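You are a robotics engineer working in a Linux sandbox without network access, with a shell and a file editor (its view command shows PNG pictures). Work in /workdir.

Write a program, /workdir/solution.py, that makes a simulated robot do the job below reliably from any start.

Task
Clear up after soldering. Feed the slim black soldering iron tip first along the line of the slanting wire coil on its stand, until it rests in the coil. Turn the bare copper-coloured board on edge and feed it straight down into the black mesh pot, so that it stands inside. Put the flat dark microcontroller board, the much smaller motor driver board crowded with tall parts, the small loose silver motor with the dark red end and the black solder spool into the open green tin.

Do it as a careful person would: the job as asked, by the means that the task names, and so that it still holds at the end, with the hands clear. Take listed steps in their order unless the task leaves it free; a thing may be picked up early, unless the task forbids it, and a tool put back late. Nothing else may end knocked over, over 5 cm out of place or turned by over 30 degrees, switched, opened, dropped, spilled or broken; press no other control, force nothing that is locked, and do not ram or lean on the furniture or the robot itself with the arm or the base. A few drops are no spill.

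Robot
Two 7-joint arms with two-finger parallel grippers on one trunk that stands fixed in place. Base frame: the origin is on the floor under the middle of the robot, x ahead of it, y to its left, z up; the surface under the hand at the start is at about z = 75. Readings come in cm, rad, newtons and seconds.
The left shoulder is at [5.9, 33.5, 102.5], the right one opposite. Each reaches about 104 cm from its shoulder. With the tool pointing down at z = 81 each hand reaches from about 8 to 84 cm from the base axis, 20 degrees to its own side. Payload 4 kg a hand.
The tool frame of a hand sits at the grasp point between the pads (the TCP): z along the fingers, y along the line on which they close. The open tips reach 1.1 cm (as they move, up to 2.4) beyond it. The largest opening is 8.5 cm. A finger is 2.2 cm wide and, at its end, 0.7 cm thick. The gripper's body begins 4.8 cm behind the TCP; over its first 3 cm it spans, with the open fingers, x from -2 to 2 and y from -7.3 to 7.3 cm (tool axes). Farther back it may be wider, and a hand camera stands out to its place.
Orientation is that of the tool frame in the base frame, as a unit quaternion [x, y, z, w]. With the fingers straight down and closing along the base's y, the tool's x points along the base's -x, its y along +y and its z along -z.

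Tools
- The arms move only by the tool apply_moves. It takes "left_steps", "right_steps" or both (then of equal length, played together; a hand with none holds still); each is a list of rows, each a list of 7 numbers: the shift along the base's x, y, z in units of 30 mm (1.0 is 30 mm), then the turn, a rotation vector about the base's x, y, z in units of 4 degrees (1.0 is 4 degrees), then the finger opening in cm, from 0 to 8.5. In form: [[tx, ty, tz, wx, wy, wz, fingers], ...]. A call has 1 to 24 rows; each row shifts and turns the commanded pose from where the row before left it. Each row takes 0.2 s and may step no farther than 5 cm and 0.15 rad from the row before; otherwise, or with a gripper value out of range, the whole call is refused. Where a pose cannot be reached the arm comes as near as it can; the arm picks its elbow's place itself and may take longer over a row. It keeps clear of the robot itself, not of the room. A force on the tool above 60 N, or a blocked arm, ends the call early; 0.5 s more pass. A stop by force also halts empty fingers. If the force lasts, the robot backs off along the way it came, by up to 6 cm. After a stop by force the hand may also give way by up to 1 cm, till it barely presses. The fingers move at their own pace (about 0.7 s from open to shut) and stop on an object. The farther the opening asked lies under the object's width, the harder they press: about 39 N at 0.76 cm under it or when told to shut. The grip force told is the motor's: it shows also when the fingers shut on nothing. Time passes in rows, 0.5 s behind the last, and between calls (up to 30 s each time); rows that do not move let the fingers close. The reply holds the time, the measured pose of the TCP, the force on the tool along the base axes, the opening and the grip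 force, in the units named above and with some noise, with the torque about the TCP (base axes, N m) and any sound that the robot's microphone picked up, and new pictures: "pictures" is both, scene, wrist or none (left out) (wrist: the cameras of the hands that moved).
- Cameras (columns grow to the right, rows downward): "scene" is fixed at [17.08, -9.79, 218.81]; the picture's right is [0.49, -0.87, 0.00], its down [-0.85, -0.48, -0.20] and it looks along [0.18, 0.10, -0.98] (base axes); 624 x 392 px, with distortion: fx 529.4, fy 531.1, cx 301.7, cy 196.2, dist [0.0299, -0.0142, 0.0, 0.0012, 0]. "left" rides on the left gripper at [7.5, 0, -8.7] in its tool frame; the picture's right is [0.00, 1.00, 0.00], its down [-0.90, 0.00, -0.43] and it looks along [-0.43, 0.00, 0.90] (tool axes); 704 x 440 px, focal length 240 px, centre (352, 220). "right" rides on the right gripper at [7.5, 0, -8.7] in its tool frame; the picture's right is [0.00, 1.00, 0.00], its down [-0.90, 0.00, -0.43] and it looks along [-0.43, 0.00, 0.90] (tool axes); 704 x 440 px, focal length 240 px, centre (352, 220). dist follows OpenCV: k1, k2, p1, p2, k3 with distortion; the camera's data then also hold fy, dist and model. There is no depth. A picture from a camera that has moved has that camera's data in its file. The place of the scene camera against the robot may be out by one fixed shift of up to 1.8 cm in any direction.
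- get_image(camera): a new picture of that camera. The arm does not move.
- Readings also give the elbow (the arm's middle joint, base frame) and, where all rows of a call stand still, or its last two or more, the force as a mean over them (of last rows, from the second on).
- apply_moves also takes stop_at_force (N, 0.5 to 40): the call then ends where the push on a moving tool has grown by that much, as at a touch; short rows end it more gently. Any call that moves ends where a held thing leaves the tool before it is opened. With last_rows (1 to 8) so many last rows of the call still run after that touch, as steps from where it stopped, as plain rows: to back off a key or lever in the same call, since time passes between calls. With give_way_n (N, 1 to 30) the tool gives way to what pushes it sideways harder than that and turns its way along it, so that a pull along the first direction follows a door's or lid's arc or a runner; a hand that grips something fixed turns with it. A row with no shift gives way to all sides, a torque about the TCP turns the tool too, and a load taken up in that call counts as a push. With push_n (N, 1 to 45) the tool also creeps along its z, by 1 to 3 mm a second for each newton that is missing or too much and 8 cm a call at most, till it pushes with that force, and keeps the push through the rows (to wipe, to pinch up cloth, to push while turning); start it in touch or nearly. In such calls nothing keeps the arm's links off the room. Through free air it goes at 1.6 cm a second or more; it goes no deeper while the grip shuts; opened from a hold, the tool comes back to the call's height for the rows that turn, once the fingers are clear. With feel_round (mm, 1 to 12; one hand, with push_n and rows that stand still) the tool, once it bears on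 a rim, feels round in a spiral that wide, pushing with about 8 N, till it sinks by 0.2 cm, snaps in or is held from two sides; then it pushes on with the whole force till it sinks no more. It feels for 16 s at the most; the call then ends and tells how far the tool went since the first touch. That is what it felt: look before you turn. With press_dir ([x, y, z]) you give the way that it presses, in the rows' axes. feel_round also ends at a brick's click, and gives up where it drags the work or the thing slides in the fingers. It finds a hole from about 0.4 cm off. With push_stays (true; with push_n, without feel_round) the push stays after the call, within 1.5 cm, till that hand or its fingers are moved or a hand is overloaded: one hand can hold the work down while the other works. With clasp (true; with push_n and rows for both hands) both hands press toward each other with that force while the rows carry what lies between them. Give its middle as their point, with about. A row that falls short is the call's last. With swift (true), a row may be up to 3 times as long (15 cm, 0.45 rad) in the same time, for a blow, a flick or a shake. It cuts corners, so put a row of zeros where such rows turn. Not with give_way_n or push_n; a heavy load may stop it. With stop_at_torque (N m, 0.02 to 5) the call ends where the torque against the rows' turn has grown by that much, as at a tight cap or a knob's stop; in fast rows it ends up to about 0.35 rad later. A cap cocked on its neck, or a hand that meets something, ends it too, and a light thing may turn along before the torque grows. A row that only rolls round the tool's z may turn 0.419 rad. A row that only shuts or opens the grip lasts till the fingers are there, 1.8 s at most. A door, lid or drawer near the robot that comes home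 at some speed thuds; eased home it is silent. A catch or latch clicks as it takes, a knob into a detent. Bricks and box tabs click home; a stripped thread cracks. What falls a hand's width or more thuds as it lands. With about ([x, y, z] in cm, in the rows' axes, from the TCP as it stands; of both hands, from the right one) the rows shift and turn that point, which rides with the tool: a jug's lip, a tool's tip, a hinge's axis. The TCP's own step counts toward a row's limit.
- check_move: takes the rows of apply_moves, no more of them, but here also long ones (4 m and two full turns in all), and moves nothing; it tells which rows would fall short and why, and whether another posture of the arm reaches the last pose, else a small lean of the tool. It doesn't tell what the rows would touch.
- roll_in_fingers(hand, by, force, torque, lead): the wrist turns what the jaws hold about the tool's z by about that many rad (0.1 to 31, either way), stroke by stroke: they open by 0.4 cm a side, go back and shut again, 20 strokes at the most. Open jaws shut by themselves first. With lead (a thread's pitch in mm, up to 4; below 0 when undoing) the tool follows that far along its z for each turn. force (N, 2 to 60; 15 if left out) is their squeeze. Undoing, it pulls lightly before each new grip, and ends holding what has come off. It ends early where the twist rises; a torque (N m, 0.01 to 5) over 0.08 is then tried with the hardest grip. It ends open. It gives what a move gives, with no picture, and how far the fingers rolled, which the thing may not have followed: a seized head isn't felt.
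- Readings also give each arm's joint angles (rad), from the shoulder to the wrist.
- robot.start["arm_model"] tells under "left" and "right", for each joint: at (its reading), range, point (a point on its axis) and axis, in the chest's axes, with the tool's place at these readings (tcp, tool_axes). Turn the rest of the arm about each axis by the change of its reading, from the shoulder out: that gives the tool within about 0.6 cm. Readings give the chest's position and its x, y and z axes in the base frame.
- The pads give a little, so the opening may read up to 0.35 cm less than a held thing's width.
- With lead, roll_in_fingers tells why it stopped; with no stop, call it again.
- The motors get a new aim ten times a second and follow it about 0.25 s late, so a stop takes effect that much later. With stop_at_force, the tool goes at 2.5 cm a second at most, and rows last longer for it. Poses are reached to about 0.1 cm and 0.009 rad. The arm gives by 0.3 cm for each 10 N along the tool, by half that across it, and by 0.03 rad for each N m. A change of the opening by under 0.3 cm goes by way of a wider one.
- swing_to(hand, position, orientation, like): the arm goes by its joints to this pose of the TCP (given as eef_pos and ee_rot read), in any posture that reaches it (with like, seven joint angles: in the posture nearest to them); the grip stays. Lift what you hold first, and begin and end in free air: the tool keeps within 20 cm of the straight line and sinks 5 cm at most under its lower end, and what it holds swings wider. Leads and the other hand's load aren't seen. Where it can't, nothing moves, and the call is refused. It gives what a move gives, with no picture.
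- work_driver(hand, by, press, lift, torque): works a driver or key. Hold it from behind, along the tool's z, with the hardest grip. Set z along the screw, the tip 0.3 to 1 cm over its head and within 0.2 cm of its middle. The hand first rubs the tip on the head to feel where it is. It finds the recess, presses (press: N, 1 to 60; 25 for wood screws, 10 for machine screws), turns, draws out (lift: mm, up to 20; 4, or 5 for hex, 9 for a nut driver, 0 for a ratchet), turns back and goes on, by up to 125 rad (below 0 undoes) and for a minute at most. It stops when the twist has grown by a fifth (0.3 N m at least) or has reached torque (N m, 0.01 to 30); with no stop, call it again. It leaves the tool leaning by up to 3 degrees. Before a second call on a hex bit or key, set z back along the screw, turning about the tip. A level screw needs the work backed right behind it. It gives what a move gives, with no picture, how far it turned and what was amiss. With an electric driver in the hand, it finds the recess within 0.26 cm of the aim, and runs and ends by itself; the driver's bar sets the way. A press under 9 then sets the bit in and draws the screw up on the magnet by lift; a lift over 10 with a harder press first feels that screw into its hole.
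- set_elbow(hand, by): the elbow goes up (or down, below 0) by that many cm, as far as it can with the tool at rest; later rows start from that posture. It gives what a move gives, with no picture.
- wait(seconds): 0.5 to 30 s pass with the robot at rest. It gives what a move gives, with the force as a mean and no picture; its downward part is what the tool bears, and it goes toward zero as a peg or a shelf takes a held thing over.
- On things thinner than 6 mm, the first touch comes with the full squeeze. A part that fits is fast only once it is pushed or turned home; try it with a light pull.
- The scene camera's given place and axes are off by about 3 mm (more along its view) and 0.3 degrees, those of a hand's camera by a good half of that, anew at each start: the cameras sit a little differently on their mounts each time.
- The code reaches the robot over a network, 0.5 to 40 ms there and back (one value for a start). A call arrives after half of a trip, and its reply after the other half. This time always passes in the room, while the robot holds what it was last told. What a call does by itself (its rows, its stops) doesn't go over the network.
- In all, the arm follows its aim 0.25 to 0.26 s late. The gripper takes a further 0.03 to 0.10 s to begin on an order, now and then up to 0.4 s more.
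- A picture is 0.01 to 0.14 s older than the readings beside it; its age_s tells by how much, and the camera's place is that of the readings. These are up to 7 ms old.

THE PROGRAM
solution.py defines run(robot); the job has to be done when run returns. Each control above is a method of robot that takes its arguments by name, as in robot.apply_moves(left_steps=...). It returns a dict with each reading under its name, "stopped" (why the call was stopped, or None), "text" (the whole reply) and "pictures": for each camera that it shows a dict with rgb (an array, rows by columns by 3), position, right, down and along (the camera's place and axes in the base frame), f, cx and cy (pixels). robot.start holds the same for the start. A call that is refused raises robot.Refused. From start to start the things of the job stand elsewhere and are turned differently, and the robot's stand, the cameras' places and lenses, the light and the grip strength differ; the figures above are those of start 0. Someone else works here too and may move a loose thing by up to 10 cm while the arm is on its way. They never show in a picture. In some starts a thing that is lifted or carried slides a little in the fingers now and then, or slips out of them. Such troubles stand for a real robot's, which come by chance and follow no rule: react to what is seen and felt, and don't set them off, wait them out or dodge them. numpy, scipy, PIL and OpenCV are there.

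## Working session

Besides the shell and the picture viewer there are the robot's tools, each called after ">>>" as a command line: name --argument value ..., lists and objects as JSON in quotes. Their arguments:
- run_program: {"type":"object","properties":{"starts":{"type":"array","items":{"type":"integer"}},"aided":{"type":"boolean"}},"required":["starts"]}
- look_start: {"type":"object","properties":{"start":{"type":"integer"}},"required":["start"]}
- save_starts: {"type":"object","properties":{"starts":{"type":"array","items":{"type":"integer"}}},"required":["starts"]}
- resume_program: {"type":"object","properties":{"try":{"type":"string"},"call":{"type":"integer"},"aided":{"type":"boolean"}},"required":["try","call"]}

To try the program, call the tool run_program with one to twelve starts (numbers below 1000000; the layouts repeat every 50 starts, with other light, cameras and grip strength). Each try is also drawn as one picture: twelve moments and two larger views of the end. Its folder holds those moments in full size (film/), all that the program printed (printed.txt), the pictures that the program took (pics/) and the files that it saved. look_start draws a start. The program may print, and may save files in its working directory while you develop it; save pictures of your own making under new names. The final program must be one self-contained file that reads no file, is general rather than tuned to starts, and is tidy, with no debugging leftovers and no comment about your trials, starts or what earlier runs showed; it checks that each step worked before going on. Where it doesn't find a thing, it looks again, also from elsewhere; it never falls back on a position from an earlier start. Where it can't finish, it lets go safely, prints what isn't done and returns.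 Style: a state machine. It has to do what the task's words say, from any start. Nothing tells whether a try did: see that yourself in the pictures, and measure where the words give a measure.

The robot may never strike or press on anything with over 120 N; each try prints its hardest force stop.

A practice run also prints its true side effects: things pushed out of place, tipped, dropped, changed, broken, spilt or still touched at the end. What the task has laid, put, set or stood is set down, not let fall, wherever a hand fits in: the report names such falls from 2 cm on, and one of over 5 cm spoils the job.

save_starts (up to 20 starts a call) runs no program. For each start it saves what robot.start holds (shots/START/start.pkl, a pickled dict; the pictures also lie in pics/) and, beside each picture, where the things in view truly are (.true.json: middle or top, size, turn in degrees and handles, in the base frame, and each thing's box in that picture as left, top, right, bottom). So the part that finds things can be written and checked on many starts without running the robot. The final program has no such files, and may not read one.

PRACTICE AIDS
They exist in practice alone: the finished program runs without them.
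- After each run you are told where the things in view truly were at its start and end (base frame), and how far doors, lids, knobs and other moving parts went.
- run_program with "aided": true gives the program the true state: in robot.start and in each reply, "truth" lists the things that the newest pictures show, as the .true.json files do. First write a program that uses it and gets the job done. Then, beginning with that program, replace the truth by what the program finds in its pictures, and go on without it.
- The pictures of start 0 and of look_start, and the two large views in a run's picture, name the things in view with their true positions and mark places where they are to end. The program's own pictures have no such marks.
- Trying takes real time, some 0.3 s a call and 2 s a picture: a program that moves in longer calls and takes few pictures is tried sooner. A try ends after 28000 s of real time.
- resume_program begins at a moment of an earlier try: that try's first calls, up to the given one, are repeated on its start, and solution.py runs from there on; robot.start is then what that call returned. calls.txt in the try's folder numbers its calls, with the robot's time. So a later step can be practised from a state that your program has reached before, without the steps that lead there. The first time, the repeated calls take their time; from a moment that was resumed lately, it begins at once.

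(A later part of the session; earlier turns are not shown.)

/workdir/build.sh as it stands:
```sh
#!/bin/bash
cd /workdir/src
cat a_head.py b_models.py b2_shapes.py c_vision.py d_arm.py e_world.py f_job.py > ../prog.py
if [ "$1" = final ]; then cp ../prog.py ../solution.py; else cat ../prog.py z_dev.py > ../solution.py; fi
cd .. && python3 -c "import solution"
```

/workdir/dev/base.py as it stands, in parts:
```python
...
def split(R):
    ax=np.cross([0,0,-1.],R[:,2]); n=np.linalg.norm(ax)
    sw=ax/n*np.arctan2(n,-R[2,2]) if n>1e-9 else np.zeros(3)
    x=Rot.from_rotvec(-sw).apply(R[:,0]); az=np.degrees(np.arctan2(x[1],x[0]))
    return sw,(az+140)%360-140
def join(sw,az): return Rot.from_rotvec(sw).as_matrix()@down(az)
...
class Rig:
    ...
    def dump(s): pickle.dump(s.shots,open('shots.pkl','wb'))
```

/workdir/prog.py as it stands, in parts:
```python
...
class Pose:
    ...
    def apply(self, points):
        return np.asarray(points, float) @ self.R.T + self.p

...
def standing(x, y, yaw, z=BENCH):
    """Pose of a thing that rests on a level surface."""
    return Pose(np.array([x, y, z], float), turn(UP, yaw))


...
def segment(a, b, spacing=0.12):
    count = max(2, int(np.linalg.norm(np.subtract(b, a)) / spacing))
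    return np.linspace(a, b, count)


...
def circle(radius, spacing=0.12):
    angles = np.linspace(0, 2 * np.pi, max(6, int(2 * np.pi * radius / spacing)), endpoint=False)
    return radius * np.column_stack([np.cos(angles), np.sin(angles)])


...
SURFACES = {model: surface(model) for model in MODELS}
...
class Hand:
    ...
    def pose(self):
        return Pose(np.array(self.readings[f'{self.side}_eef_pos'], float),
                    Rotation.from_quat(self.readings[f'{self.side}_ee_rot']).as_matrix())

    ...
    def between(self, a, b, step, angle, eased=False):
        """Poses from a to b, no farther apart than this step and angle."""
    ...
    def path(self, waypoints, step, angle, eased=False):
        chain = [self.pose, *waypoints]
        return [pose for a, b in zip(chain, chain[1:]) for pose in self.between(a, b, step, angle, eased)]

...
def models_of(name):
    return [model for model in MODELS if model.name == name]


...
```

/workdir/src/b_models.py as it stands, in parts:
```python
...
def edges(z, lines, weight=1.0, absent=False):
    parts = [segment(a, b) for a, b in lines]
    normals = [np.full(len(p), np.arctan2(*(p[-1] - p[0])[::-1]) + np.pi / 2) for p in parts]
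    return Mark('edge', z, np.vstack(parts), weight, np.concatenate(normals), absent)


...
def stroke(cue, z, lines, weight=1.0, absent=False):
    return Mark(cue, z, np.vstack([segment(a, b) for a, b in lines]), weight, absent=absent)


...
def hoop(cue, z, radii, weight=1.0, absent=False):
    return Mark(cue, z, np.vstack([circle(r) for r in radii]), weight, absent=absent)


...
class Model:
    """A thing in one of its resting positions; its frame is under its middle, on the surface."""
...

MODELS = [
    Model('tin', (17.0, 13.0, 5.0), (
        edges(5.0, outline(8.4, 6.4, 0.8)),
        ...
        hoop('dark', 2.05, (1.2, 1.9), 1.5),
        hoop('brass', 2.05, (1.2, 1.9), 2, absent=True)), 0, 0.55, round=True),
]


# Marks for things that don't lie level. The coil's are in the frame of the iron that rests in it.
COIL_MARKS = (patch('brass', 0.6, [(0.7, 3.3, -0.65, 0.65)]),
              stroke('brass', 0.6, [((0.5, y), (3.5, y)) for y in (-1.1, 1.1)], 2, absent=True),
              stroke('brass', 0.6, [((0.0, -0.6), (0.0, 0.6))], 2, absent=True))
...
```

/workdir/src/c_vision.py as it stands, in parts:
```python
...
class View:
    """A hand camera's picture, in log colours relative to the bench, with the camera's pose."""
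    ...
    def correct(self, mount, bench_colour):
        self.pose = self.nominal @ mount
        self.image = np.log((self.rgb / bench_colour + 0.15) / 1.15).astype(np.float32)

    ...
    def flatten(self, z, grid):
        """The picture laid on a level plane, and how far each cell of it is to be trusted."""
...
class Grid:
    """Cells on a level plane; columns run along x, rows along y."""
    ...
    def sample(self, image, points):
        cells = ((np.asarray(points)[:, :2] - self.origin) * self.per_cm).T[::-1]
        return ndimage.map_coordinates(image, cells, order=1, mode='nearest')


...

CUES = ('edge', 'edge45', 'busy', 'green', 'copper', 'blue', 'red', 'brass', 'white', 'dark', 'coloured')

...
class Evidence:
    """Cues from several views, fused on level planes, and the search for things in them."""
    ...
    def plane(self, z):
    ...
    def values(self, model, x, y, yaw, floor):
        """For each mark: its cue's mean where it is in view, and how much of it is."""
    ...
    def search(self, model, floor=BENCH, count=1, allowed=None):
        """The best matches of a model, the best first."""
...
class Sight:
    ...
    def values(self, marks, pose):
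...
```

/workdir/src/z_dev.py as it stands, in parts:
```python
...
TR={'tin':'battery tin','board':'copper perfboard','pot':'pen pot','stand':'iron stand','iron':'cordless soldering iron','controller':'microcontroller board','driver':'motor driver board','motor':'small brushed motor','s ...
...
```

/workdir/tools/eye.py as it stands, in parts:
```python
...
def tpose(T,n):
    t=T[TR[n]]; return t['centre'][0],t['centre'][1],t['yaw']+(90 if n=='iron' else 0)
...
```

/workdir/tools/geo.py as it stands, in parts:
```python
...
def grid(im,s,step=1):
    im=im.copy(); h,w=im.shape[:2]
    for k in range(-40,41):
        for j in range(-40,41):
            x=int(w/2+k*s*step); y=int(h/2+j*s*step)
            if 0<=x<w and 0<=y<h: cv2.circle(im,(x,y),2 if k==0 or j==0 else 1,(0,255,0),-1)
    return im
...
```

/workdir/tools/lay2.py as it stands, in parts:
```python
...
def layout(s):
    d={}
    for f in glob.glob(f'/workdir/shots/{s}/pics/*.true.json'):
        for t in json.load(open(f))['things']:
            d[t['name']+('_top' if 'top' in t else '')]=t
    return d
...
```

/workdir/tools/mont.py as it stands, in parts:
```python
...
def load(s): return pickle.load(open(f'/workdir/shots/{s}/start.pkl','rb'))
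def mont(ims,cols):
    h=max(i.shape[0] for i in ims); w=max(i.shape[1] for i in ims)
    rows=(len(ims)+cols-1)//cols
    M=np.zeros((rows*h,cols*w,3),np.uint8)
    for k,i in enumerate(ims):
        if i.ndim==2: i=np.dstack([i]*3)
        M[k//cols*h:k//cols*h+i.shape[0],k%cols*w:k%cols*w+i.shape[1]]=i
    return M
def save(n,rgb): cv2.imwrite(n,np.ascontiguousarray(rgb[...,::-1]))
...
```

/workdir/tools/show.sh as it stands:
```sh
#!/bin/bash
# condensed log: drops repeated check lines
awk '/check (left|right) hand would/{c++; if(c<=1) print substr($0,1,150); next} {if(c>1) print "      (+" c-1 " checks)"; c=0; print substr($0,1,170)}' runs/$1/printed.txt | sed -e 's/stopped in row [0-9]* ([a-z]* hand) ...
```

```bash
cd /workdir; python3 - <<'E'
import pickle,numpy as np
d=pickle.load(open('shots/0/start.pkl','rb'))
m=d['arm_model']['left']
print(m if not isinstance(m,dict) else {k:v for k,v in m.items()})
print([k for k in d])
E
cat tools/lay2.py | head -30; grep -n "check" runs/026_start3/printed.txt | head -3 | cut -c1-220; tools/show.sh 026_start3 | grep -v "spot r" | tail -32 | cut -c1-150
```

```text
{'at': [-0.2248, 0.50684, -0.85678, 1.34198, 0.37786, 1.45892, 2.53212], 'range': [[-3.05433, 3.05433], [-2.19911, 2.19911], [-3.05433, 3.05433], [0.03491, 2.53073], [-3.05433, 3.05433], [-2.04204, 2.04204], [-3.05433, 3.05433]], 'point': [[6.0, 33.0, -12.84], [5.88, 33.52, 0.0], [15.69, 36.42, 18.39], [25.33, 38.2, 37.02], [42.0, 25.85, 34.93], [50.63, 19.81, 33.75], [50.62, 19.79, 17.01]], 'axis': [[0.0, 0.0, -1.0], [-0.223, 0.9748, 0.0], [0.4733, 0.1082, 0.8743], [0.498, 0.7857, -0.3669], [0.815, -0.5686, -0.1114], [0.5722, 0.8202, -0.0003], [0.0001, -0.0005, -1.0]], 'slides': [False, False, False, False, False, False, False], 'tcp': [50.62, 19.78, 2.8], 'tool_axes':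 [[-1.0, -0.0003, -0.0001], [-0.0003, 1.0, -0.0005], [0.0001, -0.0005, -1.0]]}
['stopped', 'text', 'clock', 'left_eef_pos', 'left_ee_rot', 'left_contact_force', 'left_moment', 'left_grip_width', 'left_grip_force', 'left_joint angles', 'left_elbow', 'right_eef_pos', 'right_ee_rot', 'right_contact_force', 'right_moment', 'right_grip_width', 'right_grip_force', 'right_joint angles', 'right_elbow', 'chest position', 'chest axes', 'pictures', 'arm_model']
import json,glob
def layout(s):
    d={}
    for f in glob.glob(f'/workdir/shots/{s}/pics/*.true.json'):
        for t in json.load(open(f))['things']:
            d[t['name']+('_top' if 'top' in t else '')]=t
    return d
if __name__=='__main__':
    N=[('iron','cordless soldering iron'),('stand','iron stand'),('perf','copper perfboard'),('pot','pen pot'),('tin','battery tin'),('mcu','microcontroller board'),('drv','motor driver board'),('mot','small brushed motor'),('spl','solder spool')]
    for s in range(40):
        d=layout(s); o=f'{s:2d} '
        for a,n in N:
            t=d.get(n)
            o+=f"{a}({t['centre'][0]:.0f},{t['centre'][1]:.0f},{t['yaw']:.0f}) " if t else f'{a}(-) '
        print(o)
    print(sorted({k for s in range(40) for k in layout(s)}))
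    print(json.dumps(json.load(open(glob.glob('/workdir/shots/0/pics/*scene.true.json')[0])))[:6000])
117:[342] check_board board/board t=588.2 cpu=171
129:[374] check_part controller/controller t=630.7 cpu=174
141:[400] check_part driver/driver t=666.9 cpu=178
spool: the spool does not stay put
[1041] recover spool/spool t=1615.5 cpu=309
[1042] take_part spool/spool t=1617.7 cpu=313
spool: the spool does not stay put
[1132] recover spool/spool t=1747.2 cpu=327
[1133] take_part spool/spool t=1749.4 cpu=330
spool: the spool does not stay put
[1223] recover spool/spool t=1877.8 cpu=344
[1224] move_aside motor/motor t=1879.8 cpu=346
   [1234] fingers left 1.10 w2.36 g20.4 F[-0.8, 0.4, 0.7] p[44.57 53.34 77.63] z[ 0. -0. -1.] az14
   [1235] HELD motor off [-0.09  0.03 -0.02] 0.9 w 2.36 z 81.3
   [1240] 1910.4 left STOP p[65.98, 21.97, 77.64] F[0.8, -0.2, -0.2] w2.36
   TRUTH small brushed motor [65.9, 22.0, 76.2] -> [66.0, 21.6, 76.1] 90.0 22
   [1241] fingers left 2.96 w2.98 g0.0 F[-0.6, 0.1, 0.5] p[65.97 21.98 77.64] z[ 0.   -0.01 -1.  ] az-0
[1245] take_part motor/motor t=1915.6 cpu=352
   [1255] fingers left 1.10 w2.37 g20.2 F[-0.6, -0.1, 0.3] p[64.55 20.55 78.37] z[ 0.52  0.34 -0.78] az6
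   [1256] HELD motor off [0.02 0.19 0.11] 23.0 w 2.37 z 81.3
[1256] place_part motor/motor t=1934.9 cpu=355
   [1260] in_place tin True
   [1262] 1946.8 left STOP p[47.88, 28.8, 78.79] F[0.9, -0.5, 0.3] w2.37
   [1263] fingers left 2.97 w2.91 g0.1 F[-0.4, 0.6, -0.1] p[47.88 28.8  78.8 ] z[-0.13  0.61 -0.78] az75
[1264] check_part motor/motor t=1950.5 cpu=355
[1267] review motor/motor t=1952.8 cpu=357
   [1271] check left hand would fall short: row 2 (row 2: joint 1 at its end (1 is at the shoulder); short by 4.8 cm and 0.314 rad; another posture of
      (+54 checks)
   [1328] shift handle [-0.02 -0.13] 0.84
[1328] finish motor/motor t=1965.0 cpu=362
Not done: spool
END copper perfboard [57.4, -53.4, 78.6] 1.0 74
END cordless soldering iron [61.9, -1.9, 81.1] 15.0 38
setbacks {'iron': 3, 'spool': 9} done 5 
```

```bash
cd /workdir; python3 - <<'E'
from tools.eye import *
from tools.lay2 import layout
o=[]
for s in range(40):
    T=layout(s); d=np.array(T[TR['iron']]['centre'][:2])-(38.8,-8.8); hub=np.array([63.9,58.5])+d
    blade=segment(hub-(10.1,5.4),hub+(10.1,5.4),0.5)
    for n,k in TR.items():
        if k in T:
            p=np.array(T[k]['centre'][:2]); o.append((np.linalg.norm(blade-p,axis=1).min().round(1),s,n,p-d))
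for x in sorted(o,key=lambda x:x[0])[:10]: print(x)
print(json.dumps(T.get('anticlockwise propeller')) if (json:=__import__('json')) else 0)
E
python3 -m tools.pp 026_start3:25,27,29,31 026_start1:27,29
```

```text
(np.float64(0.1), 37, 'motor', array([54.6, 53.6]))
(np.float64(0.9), 2, 'spool', array([53.5, 52.3]))
(np.float64(2.4), 12, 'motor', array([51.4, 53. ]))
(np.float64(3.2), 30, 'spool', array([50.7, 52.3]))
(np.float64(3.5), 34, 'spool', array([55.1, 49.8]))
(np.float64(4.3), 22, 'spool', array([49.5, 53.3]))
(np.float64(4.5), 21, 'motor', array([56.2, 49.3]))
(np.float64(5.1), 14, 'motor', array([48.9, 51.7]))
(np.float64(6.1), 35, 'motor', array([55.8, 47.3]))
(np.float64(6.2), 32, 'spool', array([52.2, 47.1]))
null
```

View /workdir/v/pp.png

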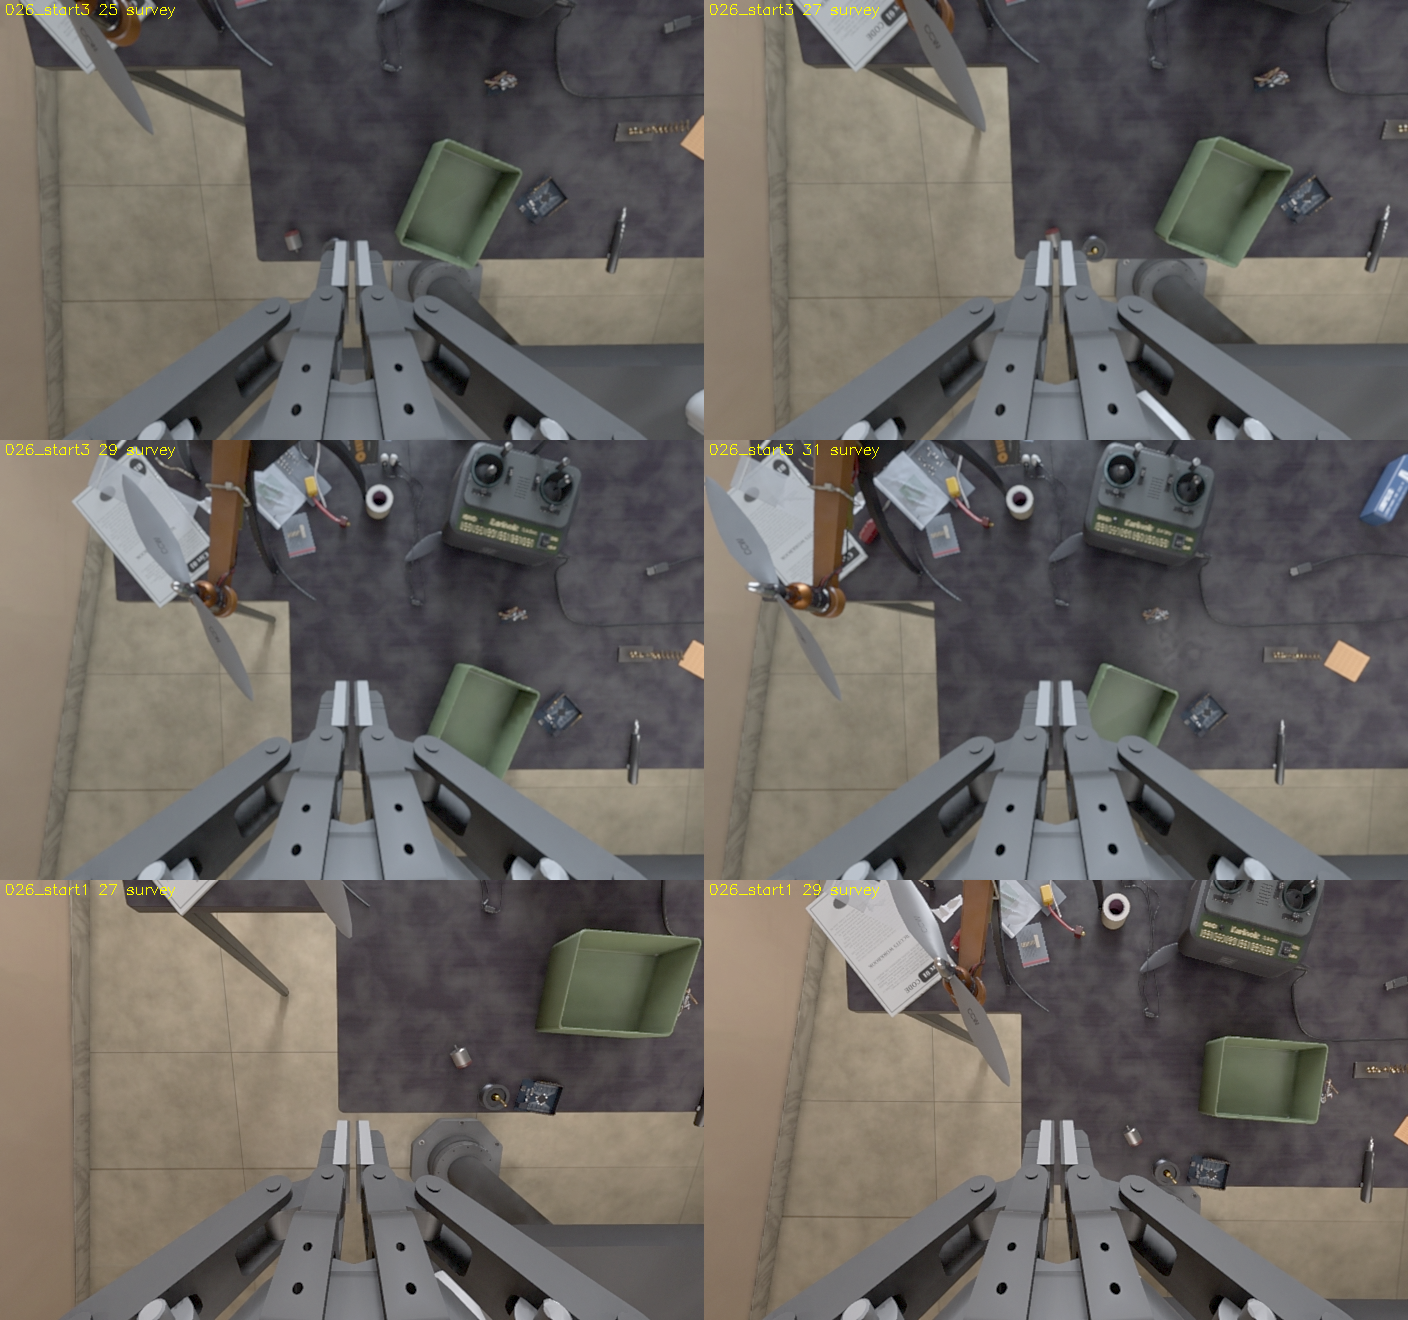

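```bash
cd /workdir; cat > tools/sv2.py <<'E'
# survey views of runs, cached
from tools.eye import *
import glob
def survey(run):
    f=f'/workdir/dev/sv_{run}.pkl'
    if not os.path.exists(f):
        L=pickle.load(open(f'/workdir/runs/{run}/log00.pkl','rb')); S=[s for s in L if s['tag']=='survey']
        out=[]
        for cam in ('left','right'):
            M=[s for s in S if s['cam']==cam]; last=[s for s in L if s['cam']==cam][-1]
            out+=[dict(pic=s['pic'],cam=cam,colour=last['colour'],mount=last['mount'],width=s['width']) for s in M if s['pic']['position'][2]>114][:16]
        pickle.dump((out,S[-1]['truth']),open(f,'wb'))
    out,T=pickle.load(open(f,'rb')); V=[]
    for s in out:
        p=dict(s['pic']); p['rgb']=cv2.imdecode(p['png'],1); V.append(View(p,Pose(np.zeros(3)),s['colour'],s['width'])); V[-1].mount=Pose(*s['mount']); V[-1].colour=s['colour']
    return V,T
def shiftof(T): return np.array(T[TR['iron']]['centre'][:2])-(38.8,-8.8)
RUNS='014_start2 014_start9 014_start21 014_start33 015_start0 015_start2 026_start1 026_start3 026_start4 026_start5'.split()
E
python3 - <<'E'
from tools.sv2 import *
ims=[]
for r in RUNS[:3]+RUNS[6:9]:
    V,T=survey(r); hub=shiftof(T)+(63.9,58.5)
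    g=Grid(hub[0]-14,hub[1]-10,hub[0]+14,hub[1]+10,12)
    acc=0;tot=0.01;n=0
    for v in V:
        im,tr=v.flatten(98.0,g); acc=acc+im*tr[...,None]; tot=tot+tr; n+=tr.mean()>0.1
    a=acc/tot[...,None]; ims.append(np.uint8(np.clip(a*70+70,0,255)))
    P=Evidence(V,(hub[0]-14,hub[1]-10,hub[0]+14,hub[1]+10),12).plane(98.0); ims.append(np.uint8(np.clip(np.hypot(P['edge'],P['edge45'])*255,0,255)))
    print(r,len(V),n)
save('v/prop.png',mont(ims,4))
E
```

```text
Traceback (most recent call last):
  File "<stdin>", line 4, in <module>
  File "/workdir/tools/sv2.py", line 7, in survey
    L=pickle.load(open(f'/workdir/runs/{run}/log00.pkl','rb')); S=[s for s in L if s['tag']=='survey']
                  ~~~~^^^^^^^^^^^^^^^^^^^^^^^^^^^^^^^^^^^^^^^
FileNotFoundError: [Errno 2] No such file or directory: '/workdir/runs/014_start2/log00.pkl'
```

View /workdir/v/prop.png

```text
The path /workdir/v/prop.png does not exist. Please provide a valid path.
```

```bash
cd /workdir; ls runs/014_start2 runs/015_start0; sed -i "s#L=pickle.load(open(f'/workdir/runs/{run}/log00.pkl','rb'))#L=log(run) if run<'026' else pickle.load(open(f'/workdir/runs/{run}/log00.pkl','rb'))#; s#out+=\[dict(pic=s\['pic'\],#out+=[dict(pic=pk(s['pic']),#" tools/sv2.py
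cat >> tools/sv2.py <<'E'
def pk(p):
    p=dict(p)
    if 'rgb' in p: p['png']=cv2.imencode('.png',p.pop('rgb'))[1]
    return p
E
cat > tools/p1.py <<'E'
from tools.sv2 import *
ims=[]
for r in RUNS[:3]+RUNS[6:9]:
    V,T=survey(r); hub=shiftof(T)+(63.9,58.5)
    g=Grid(hub[0]-14,hub[1]-10,hub[0]+14,hub[1]+10,12)
    acc=0;tot=0.01;n=0
    for v in V:
        im,tr=v.flatten(98.0,g); acc=acc+im*tr[...,None]; tot=tot+tr; n+=tr.mean()>0.1
    a=acc/tot[...,None]; ims.append(np.uint8(np.clip(a*70+70,0,255)))
    P=Evidence(V,(hub[0]-14,hub[1]-10,hub[0]+14,hub[1]+10),12).plane(98.0); ims.append(np.uint8(np.clip(np.hypot(P['edge'],P['edge45'])*255,0,255)))
    print(r,len(V),n)
save('v/prop.png',mont(ims,4))
E
python3 -m tools.p1
```

```text
runs/014_start2:
calls.txt
film
film.png
log.pkl
mount.pkl
pics
printed.txt
solution.py

runs/015_start0:
calls.txt
clutter.pkl
film
film.png
log00.pkl
log01.pkl
log02.pkl
pics
printed.txt
solution.py
014_start2 28 4
014_start9 28 2
014_start21 28 2
026_start1 32 3
026_start3 32 3
026_start4 32 5
```

View /workdir/v/prop.png

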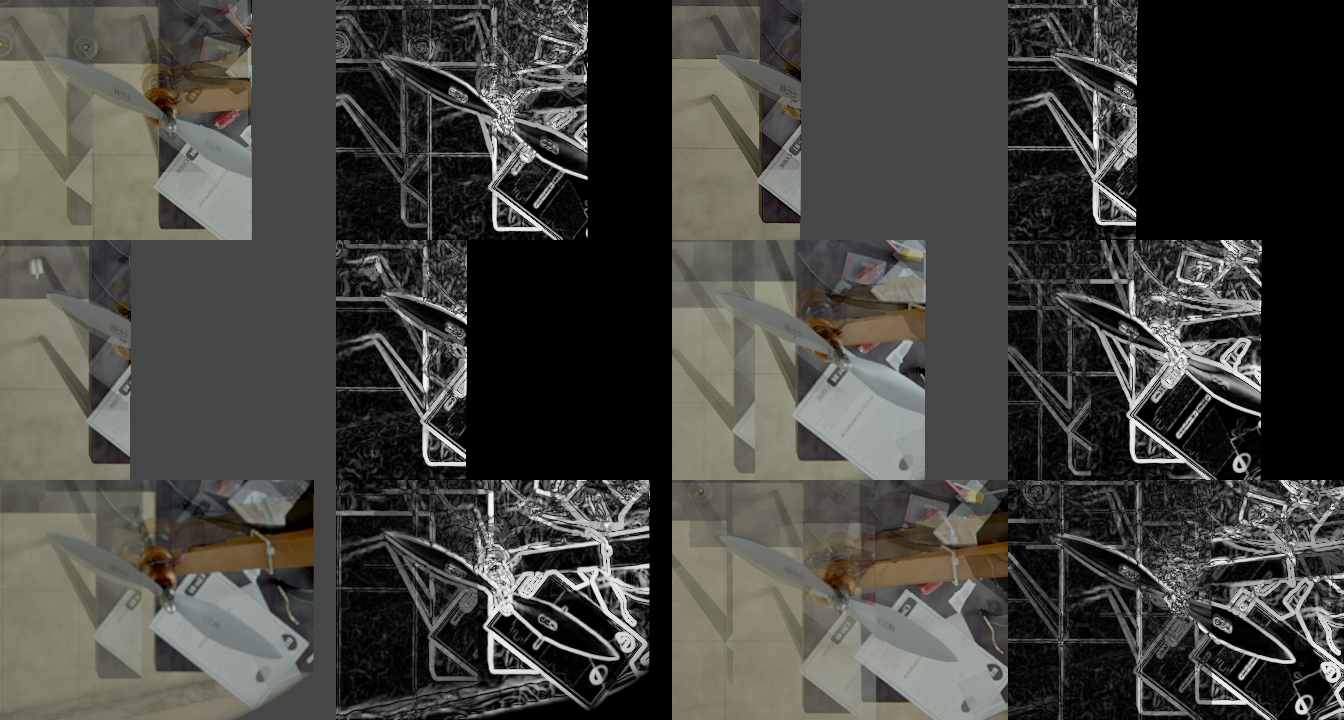

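```bash
cd /workdir; python3 - <<'E'
from tools.ed import *
sub('b_models.py','''        hoop('brass', 2.05, (1.2, 1.9), 2, absent=True)), 0, 0.55, round=True),
''','''        hoop('brass', 2.05, (1.2, 1.9), 2, absent=True)), 0, 0.55, round=True),
    Model('propeller', (22.6, 2.4, 24.3), (
        edges(23.0, blade_sides(1)),
        edges(23.0, blade_sides(-1)),
        hoop('busy', 23.0, (0.3, 0.6), 0.5),
        stroke('busy', 23.0, [((x * 5.8, 0), (x * 8.5, 0)) for x in (1, -1)], absent=True)), 180, 0.35),
''')
sub('b_models.py','''MODELS = [
''','''def blade_sides(side):
    """One side of the two blades of the drone's propeller, which reaches out over the bench."""
    widths = ((1.6, 0.45), (3.2, 0.95), (5.0, 1.1), (7.0, 1.0), (9.0, 0.68), (11.0, 0.2))
    return [((end * a[0], side * a[1]), (end * b[0], side * b[1])) for end in (1, -1) for a, b in zip(widths, widths[1:])]


MODELS = [
''')
E
./build.sh; cat > tools/p2.py <<'E'
from tools.sv2 import *
m=models_of('propeller')[0]
for r in RUNS:
    V,T=survey(r); hub=shiftof(T)+(63.9,58.5); t=time.time()
    E=Evidence(V,(28,-75,95,75),6)
    print(r,hub,'|',' | '.join(f'{x.score:.2f} s{x.seen:.2f} {(x.pose.p[:2]-hub).round(1)} {x.pose.yaw:.0f}' for x in E.search(m,count=3)),f'{time.time()-t:.1f}s',flush=True)
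E
python3 -m tools.p2
```

```text
014_start2 [63.9 58.5] | 0.52 s0.87 [-0.1 -0. ] 29 | 0.36 s0.78 [-29.2 -60.3] 91 | 0.32 s0.85 [-28.2 -48.1] 81 1.0s
014_start9 [73.9 58.5] | 0.29 s0.79 [-39.  -56.4] 89 | 0.26 s0.95 [  -5.7 -118.4] 94 | 0.25 s0.87 [-38.4 -47.7] 98 0.9s
014_start21 [73.9 58.5] | 0.37 s0.64 [-39.1 -65.5] 89 | 0.34 s0.65 [-39.1 -49.6] 89 | 0.27 s0.95 [  -5.4 -117.8] 97 0.9s
014_start33 [68.9 53.5] | 0.48 s0.63 [0.1 0.2] 29 | 0.25 s0.98 [  -2.4 -108.8] 83 | 0.25 s0.99 [-24.8 -30.2] 76 0.9s
015_start0 [63.9 58.5] | 0.41 s0.98 [ 0.2 -0.2] 28 | 0.37 s0.70 [   5.4 -129. ] 95 | 0.28 s0.86 [-29.6 -62.1] 84 1.0s
015_start2 [63.9 58.5] | 0.42 s0.98 [0.2 0.1] 28 | 0.33 s0.91 [   4.7 -122.7] 99 | 0.28 s0.84 [-29.6 -61.8] 83 1.0s
026_start1 [73.9 58.5] | 0.56 s0.86 [-0.  -0.3] 29 | 0.29 s0.83 [  -2.4 -123.6] 99 | 0.26 s0.97 [  -3.2 -114.6] 92 1.0s
026_start3 [68.9 63.5] | 0.44 s0.94 [-0.1 -0.2] 29 | 0.44 s0.62 [ 9.7 -6.1] 173 | 0.28 s0.97 [   0.6 -119.8] 86 1.0s
026_start4 [63.9 58.5] | 0.41 s0.98 [ 0.  -0.1] 28 | 0.30 s0.75 [-30.  -41.7] 82 | 0.33 s0.66 [-30.  -56.4] 84 1.0s
026_start5 [68.9 58.5] | 0.41 s0.97 [ 0.3 -0.2] 28 | 0.30 s0.88 [-34.2 -61.5] 82 | 0.30 s0.88 [-34.1 -70.2] 81 0.9s
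```

```bash
cd /workdir; cat > tools/p3.py <<'E'
from tools.sv2 import *
m=models_of('propeller')[0]
for r in RUNS[3:]:
    V,T=survey(r); hub=shiftof(T)+(63.9,58.5)
    E=Evidence(V,(*(hub-14),*(hub+14)),6); o=''
    for c in ('copper','brass','red','coloured'):
        o+=f' {c} '+' '.join('%.2f'%E.values(replace(m,marks=(hoop(c,z,(0.9,1.2)),)),*hub,28,75)[0][0] for z in (18,19.5,21))
    o+=' blade '+' '.join(c+'%.2f'%E.values(replace(m,marks=(stroke(c,23,[((x*3,0),(x*9,0)) for x in (1,-1)]),)),*hub,28,75)[0][0] for c in ('coloured','dark','busy','white'))
    print(r,np.round(E.values(m,*hub,28.5,75)[0],2),o)
E
python3 -m tools.p3
```

```text
014_start33 [0.31 0.6  0.57 0.  ]  copper 0.00 0.01 0.02 brass 0.47 0.39 0.57 red 0.09 0.07 0.11 coloured 0.49 0.41 0.57 blade coloured0.00 dark0.59 busy0.13 white0.39
015_start0 [0.35 0.1  0.67 0.  ]  copper 0.01 0.04 0.03 brass 0.56 0.51 0.50 red 0.14 0.12 0.05 coloured 0.65 0.56 0.55 blade coloured0.04 dark0.29 busy0.05 white0.05
015_start2 [0.37 0.4  0.72 0.  ]  copper 0.01 0.04 0.05 brass 0.67 0.54 0.58 red 0.14 0.15 0.09 coloured 0.74 0.62 0.61 blade coloured0.01 dark0.34 busy0.05 white0.06
026_start1 [0.42 0.26 0.77 0.01]  copper 0.00 0.02 0.03 brass 0.40 0.52 0.45 red 0.13 0.15 0.08 coloured 0.42 0.55 0.47 blade coloured0.01 dark0.25 busy0.07 white0.12
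026_start3 [0.39 0.25 0.69 0.01]  copper 0.00 0.09 0.08 brass 0.52 0.49 0.48 red 0.14 0.18 0.07 coloured 0.56 0.51 0.51 blade coloured0.04 dark0.43 busy0.04 white0.03
026_start4 [0.43 0.31 0.65 0.  ]  copper 0.01 0.05 0.05 brass 0.61 0.54 0.55 red 0.17 0.16 0.09 coloured 0.70 0.59 0.58 blade coloured0.01 dark0.27 busy0.02 white0.05
026_start5 [0.21 0.17 0.74 0.02]  copper 0.00 0.03 0.02 brass 0.47 0.55 0.47 red 0.17 0.22 0.16 coloured 0.51 0.58 0.51 blade coloured0.05 dark0.44 busy0.04 white0.07
```

```bash
cd /workdir; cat > tools/p4.py <<'E'
from tools.sv2 import *
m=models_of('propeller')[0]
D=[]
for r in RUNS[3:]:
    V,T=survey(r); hub=shiftof(T)+(63.9,58.5)
    for v in V[:16]: v.correct(v.mount,v.colour)
    D.append((Evidence(V[:16],(*(hub-14),*(hub+14)),10),hub))
rows=[]
for z in (97.0,97.5,98.0,98.5,99.0):
    acc=0
    xs,ys=np.meshgrid(np.arange(-12.5,12.5,0.025),np.arange(-2,2,0.025)); 
    for E,hub in D:
        P=E.plane(z); pts=standing(*hub,28.5).apply(np.column_stack([xs.ravel(),ys.ravel(),0*xs.ravel()]))
        a=np.radians(2*118.5); acc=acc+(E.grid.sample(P['edge'],pts)*np.cos(a)+E.grid.sample(P['edge45'],pts)*np.sin(a)).reshape(xs.shape)
    im=cv2.cvtColor(np.uint8(np.clip(acc/len(D)*300,0,255)),cv2.COLOR_GRAY2RGB)
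    for k in m.marks[:2]:
        for p in k.points[::4]: cv2.circle(im,(int((p[0]+12.5)*40),int((p[1]+2)*40)),1,(255,0,0),-1)
    cv2.putText(im,str(z),(4,14),0,0.5,(255,255,0)); rows.append(im)
save('v/prop.png',np.vstack(rows))
E
python3 -m tools.p4
```

```text
(no output)
```

View /workdir/v/prop.png

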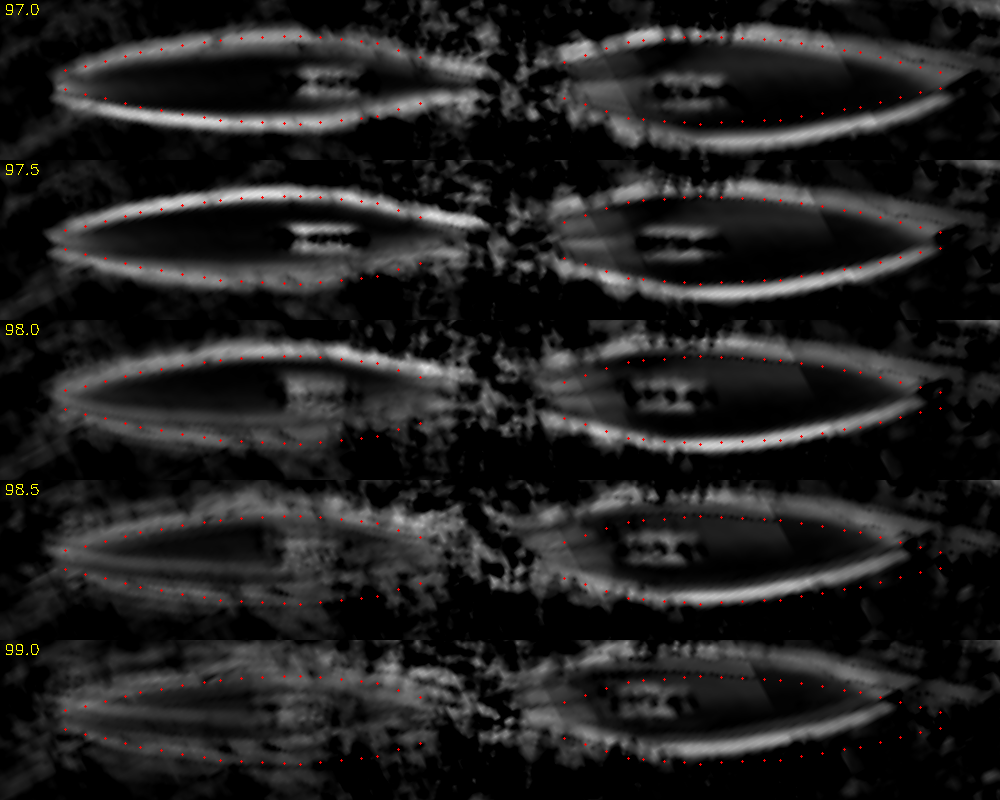

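```bash
cd /workdir; python3 - <<'E'
from tools.ed import *
between('b_models.py','def blade_sides(side):','MODELS = [','''def blade_edges(z, side):
    """The leading or trailing edges of the drone's propeller, which reaches out over the bench."""
    widths = ((1.8, 0.5), (4.0, 0.9), (5.8, 1.15), (7.5, 1.05), (9.4, 0.72), (11.0, 0.25))
    return edges(z, [((end * a[0], end * side * a[1]), (end * b[0], end * side * b[1]))
                     for end in (1, -1) for a, b in zip(widths, widths[1:])])


''')
between('b_models.py',"    Model('propeller'","]\n\n\n# Marks",'''    Model('propeller', (22.8, 2.4, 24.3), (
        blade_edges(22.0, -1),
        blade_edges(22.6, 1),
        hoop('brass', 20.0, (0.9, 1.2), 0.7),
        stroke('coloured', 22.6, [((3 * x, 0), (9 * x, 0)) for x in (1, -1)], absent=True),
        stroke('busy', 22.6, [((6 * x, 0), (9 * x, 0)) for x in (1, -1)], absent=True)), 180, 0.35),
''')
E
./build.sh; python3 -m tools.p2
```

```text
014_start2 [63.9 58.5] | 0.57 s0.86 [0.2 0.3] 29 | 0.21 s0.78 [-29.8 -55.7] 91 | 0.18 s0.99 [   1.  -105.6] 93 2.5s
014_start9 [73.9 58.5] | 0.41 s0.45 [-1.  -0.1] 32 | 0.21 s0.98 [  -4.4 -106. ] 91 | 0.20 s0.79 [ -3.3 -98.3] 85 1.9s
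014_start21 [73.9 58.5] | 0.46 s0.41 [-0.5 -0. ] 31 | 0.21 s0.98 [  -4.3 -105.9] 92 | 0.16 s0.95 [  -6.4 -120.2] 86 1.6s
014_start33 [68.9 53.5] | 0.60 s0.60 [0.5 0.2] 28 | 0.21 s0.98 [  -1.4 -104.7] 91 | 0.18 s0.99 [-24.  -31.7] 90 1.8s
015_start0 [63.9 58.5] | 0.53 s0.98 [ 0.3 -0. ] 29 | 0.25 s0.98 [  14.3 -103.9] 92 | 0.21 s0.75 [11.5 -2.5] 26 1.9s
015_start2 [63.9 58.5] | 0.54 s0.98 [0.1 0.2] 29 | 0.24 s0.98 [  14.6 -103.9] 92 | 0.20 s0.97 [ 9.2 -4.9] 70 1.9s
026_start1 [73.9 58.5] | 0.59 s0.87 [ 0.1 -0.1] 29 | 0.22 s0.98 [  -1.5 -103.8] 91 | 0.24 s0.58 [ 7.7 -4.7] 172 1.9s
026_start3 [68.9 63.5] | 0.53 s0.95 [0.1 0.1] 29 | 0.23 s0.99 [   1.  -107.1] 91 | 0.26 s0.58 [11.4 -4.7] 18 1.9s
026_start4 [63.9 58.5] | 0.53 s0.98 [0.1 0.1] 29 | 0.22 s0.98 [  14.4 -104.1] 92 | 0.19 s0.97 [ 9.4 -4.7] 70 1.9s
026_start5 [68.9 58.5] | 0.52 s0.97 [ 0.3 -0.1] 28 | 0.24 s0.99 [   1.3 -104.9] 90 | 0.27 s0.63 [  12.7 -109. ] 94 2.1s
```

```bash
cd /workdir; python3 - <<'E'
from tools.sv2 import *
from tools.lay2 import layout
for r in RUNS[4:]:
    c,_=pickle.load(open(f'runs/{r}/clutter.pkl','rb')); T=survey(r)[1]; d=shiftof(T)
    pts=np.vstack([standing(*tpose(T,n)).apply(SURFACES[models_of(n)[0]]) for n in TR])
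    among=cv2.convexHull(np.float32(pts[:,:2])); out=np.array([-cv2.pointPolygonTest(among,(float(p[0]),float(p[1])),True) for p in c])
    n=cKDTree(c).query_ball_point(c,3.0,return_length=True)
    near=out<9
    lab={}
    for p,k,o in zip(c[near],n[near],out[near]): lab.setdefault(tuple(np.round((p-(*d,0))/5).astype(int)*5),[]).append((k,o))
    print(r,' '.join(f'{tuple(map(int,k))}:{max(x[0] for x in v)}/{min(x[1] for x in v):.0f}' for k,v in lab.items() if max(x[0] for x in v)>11))
E
```

```text
015_start0 (60, 15, 75):45/-9 (60, 15, 80):46/-5 (65, 15, 75):91/-5 (65, 15, 80):89/-5 (65, 20, 75):68/-3 (65, 20, 80):68/-3 (65, -45, 80):103/6 (65, -40, 75):90/6 (65, -40, 80):99/6 (65, -45, 75):94/7 (70, -50, 75):102/8 (70, -50, 80):134/8 (70, -45, 75):146/7 (70, -45, 80):154/7 (70, -40, 75):143/7 (70, -40, 80):149/7 (70, 10, 75):93/1 (70, 10, 80):122/1 (70, 15, 75):82/0 (70, 15, 80):99/0 (70, 5, 75):51/5 (75, 5, 75):76/6 (75, 5, 80):86/6 (75, 10, 75):132/5 (75, 10, 80):199/5 (75, 15, 75):102/5 (75, 15, 80):163/5 (75, 20, 75):97/5 (75, 20, 80):152/5 (75, 25, 75):81/9 (75, 25, 80):104/9
015_start2 (50, 50, 80):45/-6 (50, 50, 75):45/-6 (50, 45, 80):38/-4 (50, 45, 75):38/-4 (55, 45, 80):32/-3 (55, 45, 75):32/-3 (55, 50, 75):37/-3 (55, 50, 80):37/-3 (55, 5, 75):107/-5 (55, 5, 80):106/-5 (55, 0, 80):66/-3 (55, 0, 75):63/-2 (60, 0, 75):57/-1 (60, 5, 75):86/-1 (60, 5, 80):89/-1 (60, 50, 80):12/2 (60, 0, 80):39/0 (60, 55, 90):43/7 (60, 60, 90):45/8 (60, 55, 95):48/8 (60, 60, 95):49/8 (65, 5, 75):16/4 (65, 55, 90):49/9 (65, 55, 95):57/9 (65, 55, 100):18/9 (65, 60, 95):61/9 (65, 60, 100):21/9
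026_start1 
026_start3 (65, -45, 80):100/8 (65, -40, 75):90/8 (65, -40, 80):95/8 (70, 10, 75):85/6 (70, 15, 75):79/6 (70, 15, 80):93/6 (70, 5, 75):41/7 (70, 10, 80):96/6 (75, 5, 75):53/8 (75, 5, 80):54/8 (75, 10, 75):98/7 (75, 10, 80):131/7 (75, 15, 75):92/7 (75, 15, 80):132/7 (75, 20, 80):116/8 (75, 20, 75):88/8
026_start4 (70, 5, 75):70/4 (70, 5, 80):71/5 (70, 10, 80):131/3 (70, 10, 75):103/3 (70, 15, 75):87/3 (70, 15, 80):119/3 (75, 5, 75):84/7 (75, 5, 80):91/7 (75, 10, 75):141/5 (75, 10, 80):196/5 (75, 15, 75):99/4 (75, 15, 80):170/4 (75, 20, 75):98/3 (75, 20, 80):176/3 (75, 25, 75):89/6 (75, 25, 80):160/6 (80, 15, 80):162/8 (80, 20, 80):166/8
026_start5 
```

```bash
cd /workdir; python3 - <<'E'
import pickle,glob
L=pickle.load(open('runs/026_start4/log01.pkl','rb'))
for k,t in L[-1]['truth'].items():
    c=t.get('centre') or t.get('top')
    if c and (c[2]>80 or 'prop' in k): print(k,c,t.get('size'),t.get('yaw'),t.get('tilt'))
E
python3 -m tools.pp 026_start4:29,33
```

```text
cordless soldering iron [57.0, -8.9, 81.1] [1.2, 1.2, 12.4] 19.0 38
anticlockwise propeller [63.9, 58.5, 98.0] [10.9, 20.2, 2.6] -90.0 0
front left motor [63.9, 58.5, 94.8] None None None
transmitter power switch [74.6, 13.9, 81.0] None None None
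clockwise propeller [84.1, 33.4, 98.0] [16.8, 15.7, 2.6] -90.0 0
front right motor [84.1, 33.4, 94.8] None None None
broken propeller [76.3, 31.0, 75.3] [8.3, 2.6, 0.5] 121.0 3
quadcopter [86.6, 56.1, 88.4] [49.3, 49.3, 26.8] 174.0 0
pitch stick [82.8, 12.5, 82.2] None None None
roll trim slider [79.5, 13.3, 81.3] None None None
iron power switch [56.3, -11.0, 83.2] None None None
bind button [78.2, 23.7, 80.7] None None None
yaw trim slider [82.1, 23.9, 81.3] None None None
pitch trim slider [83.6, 15.7, 81.3] None None None
```

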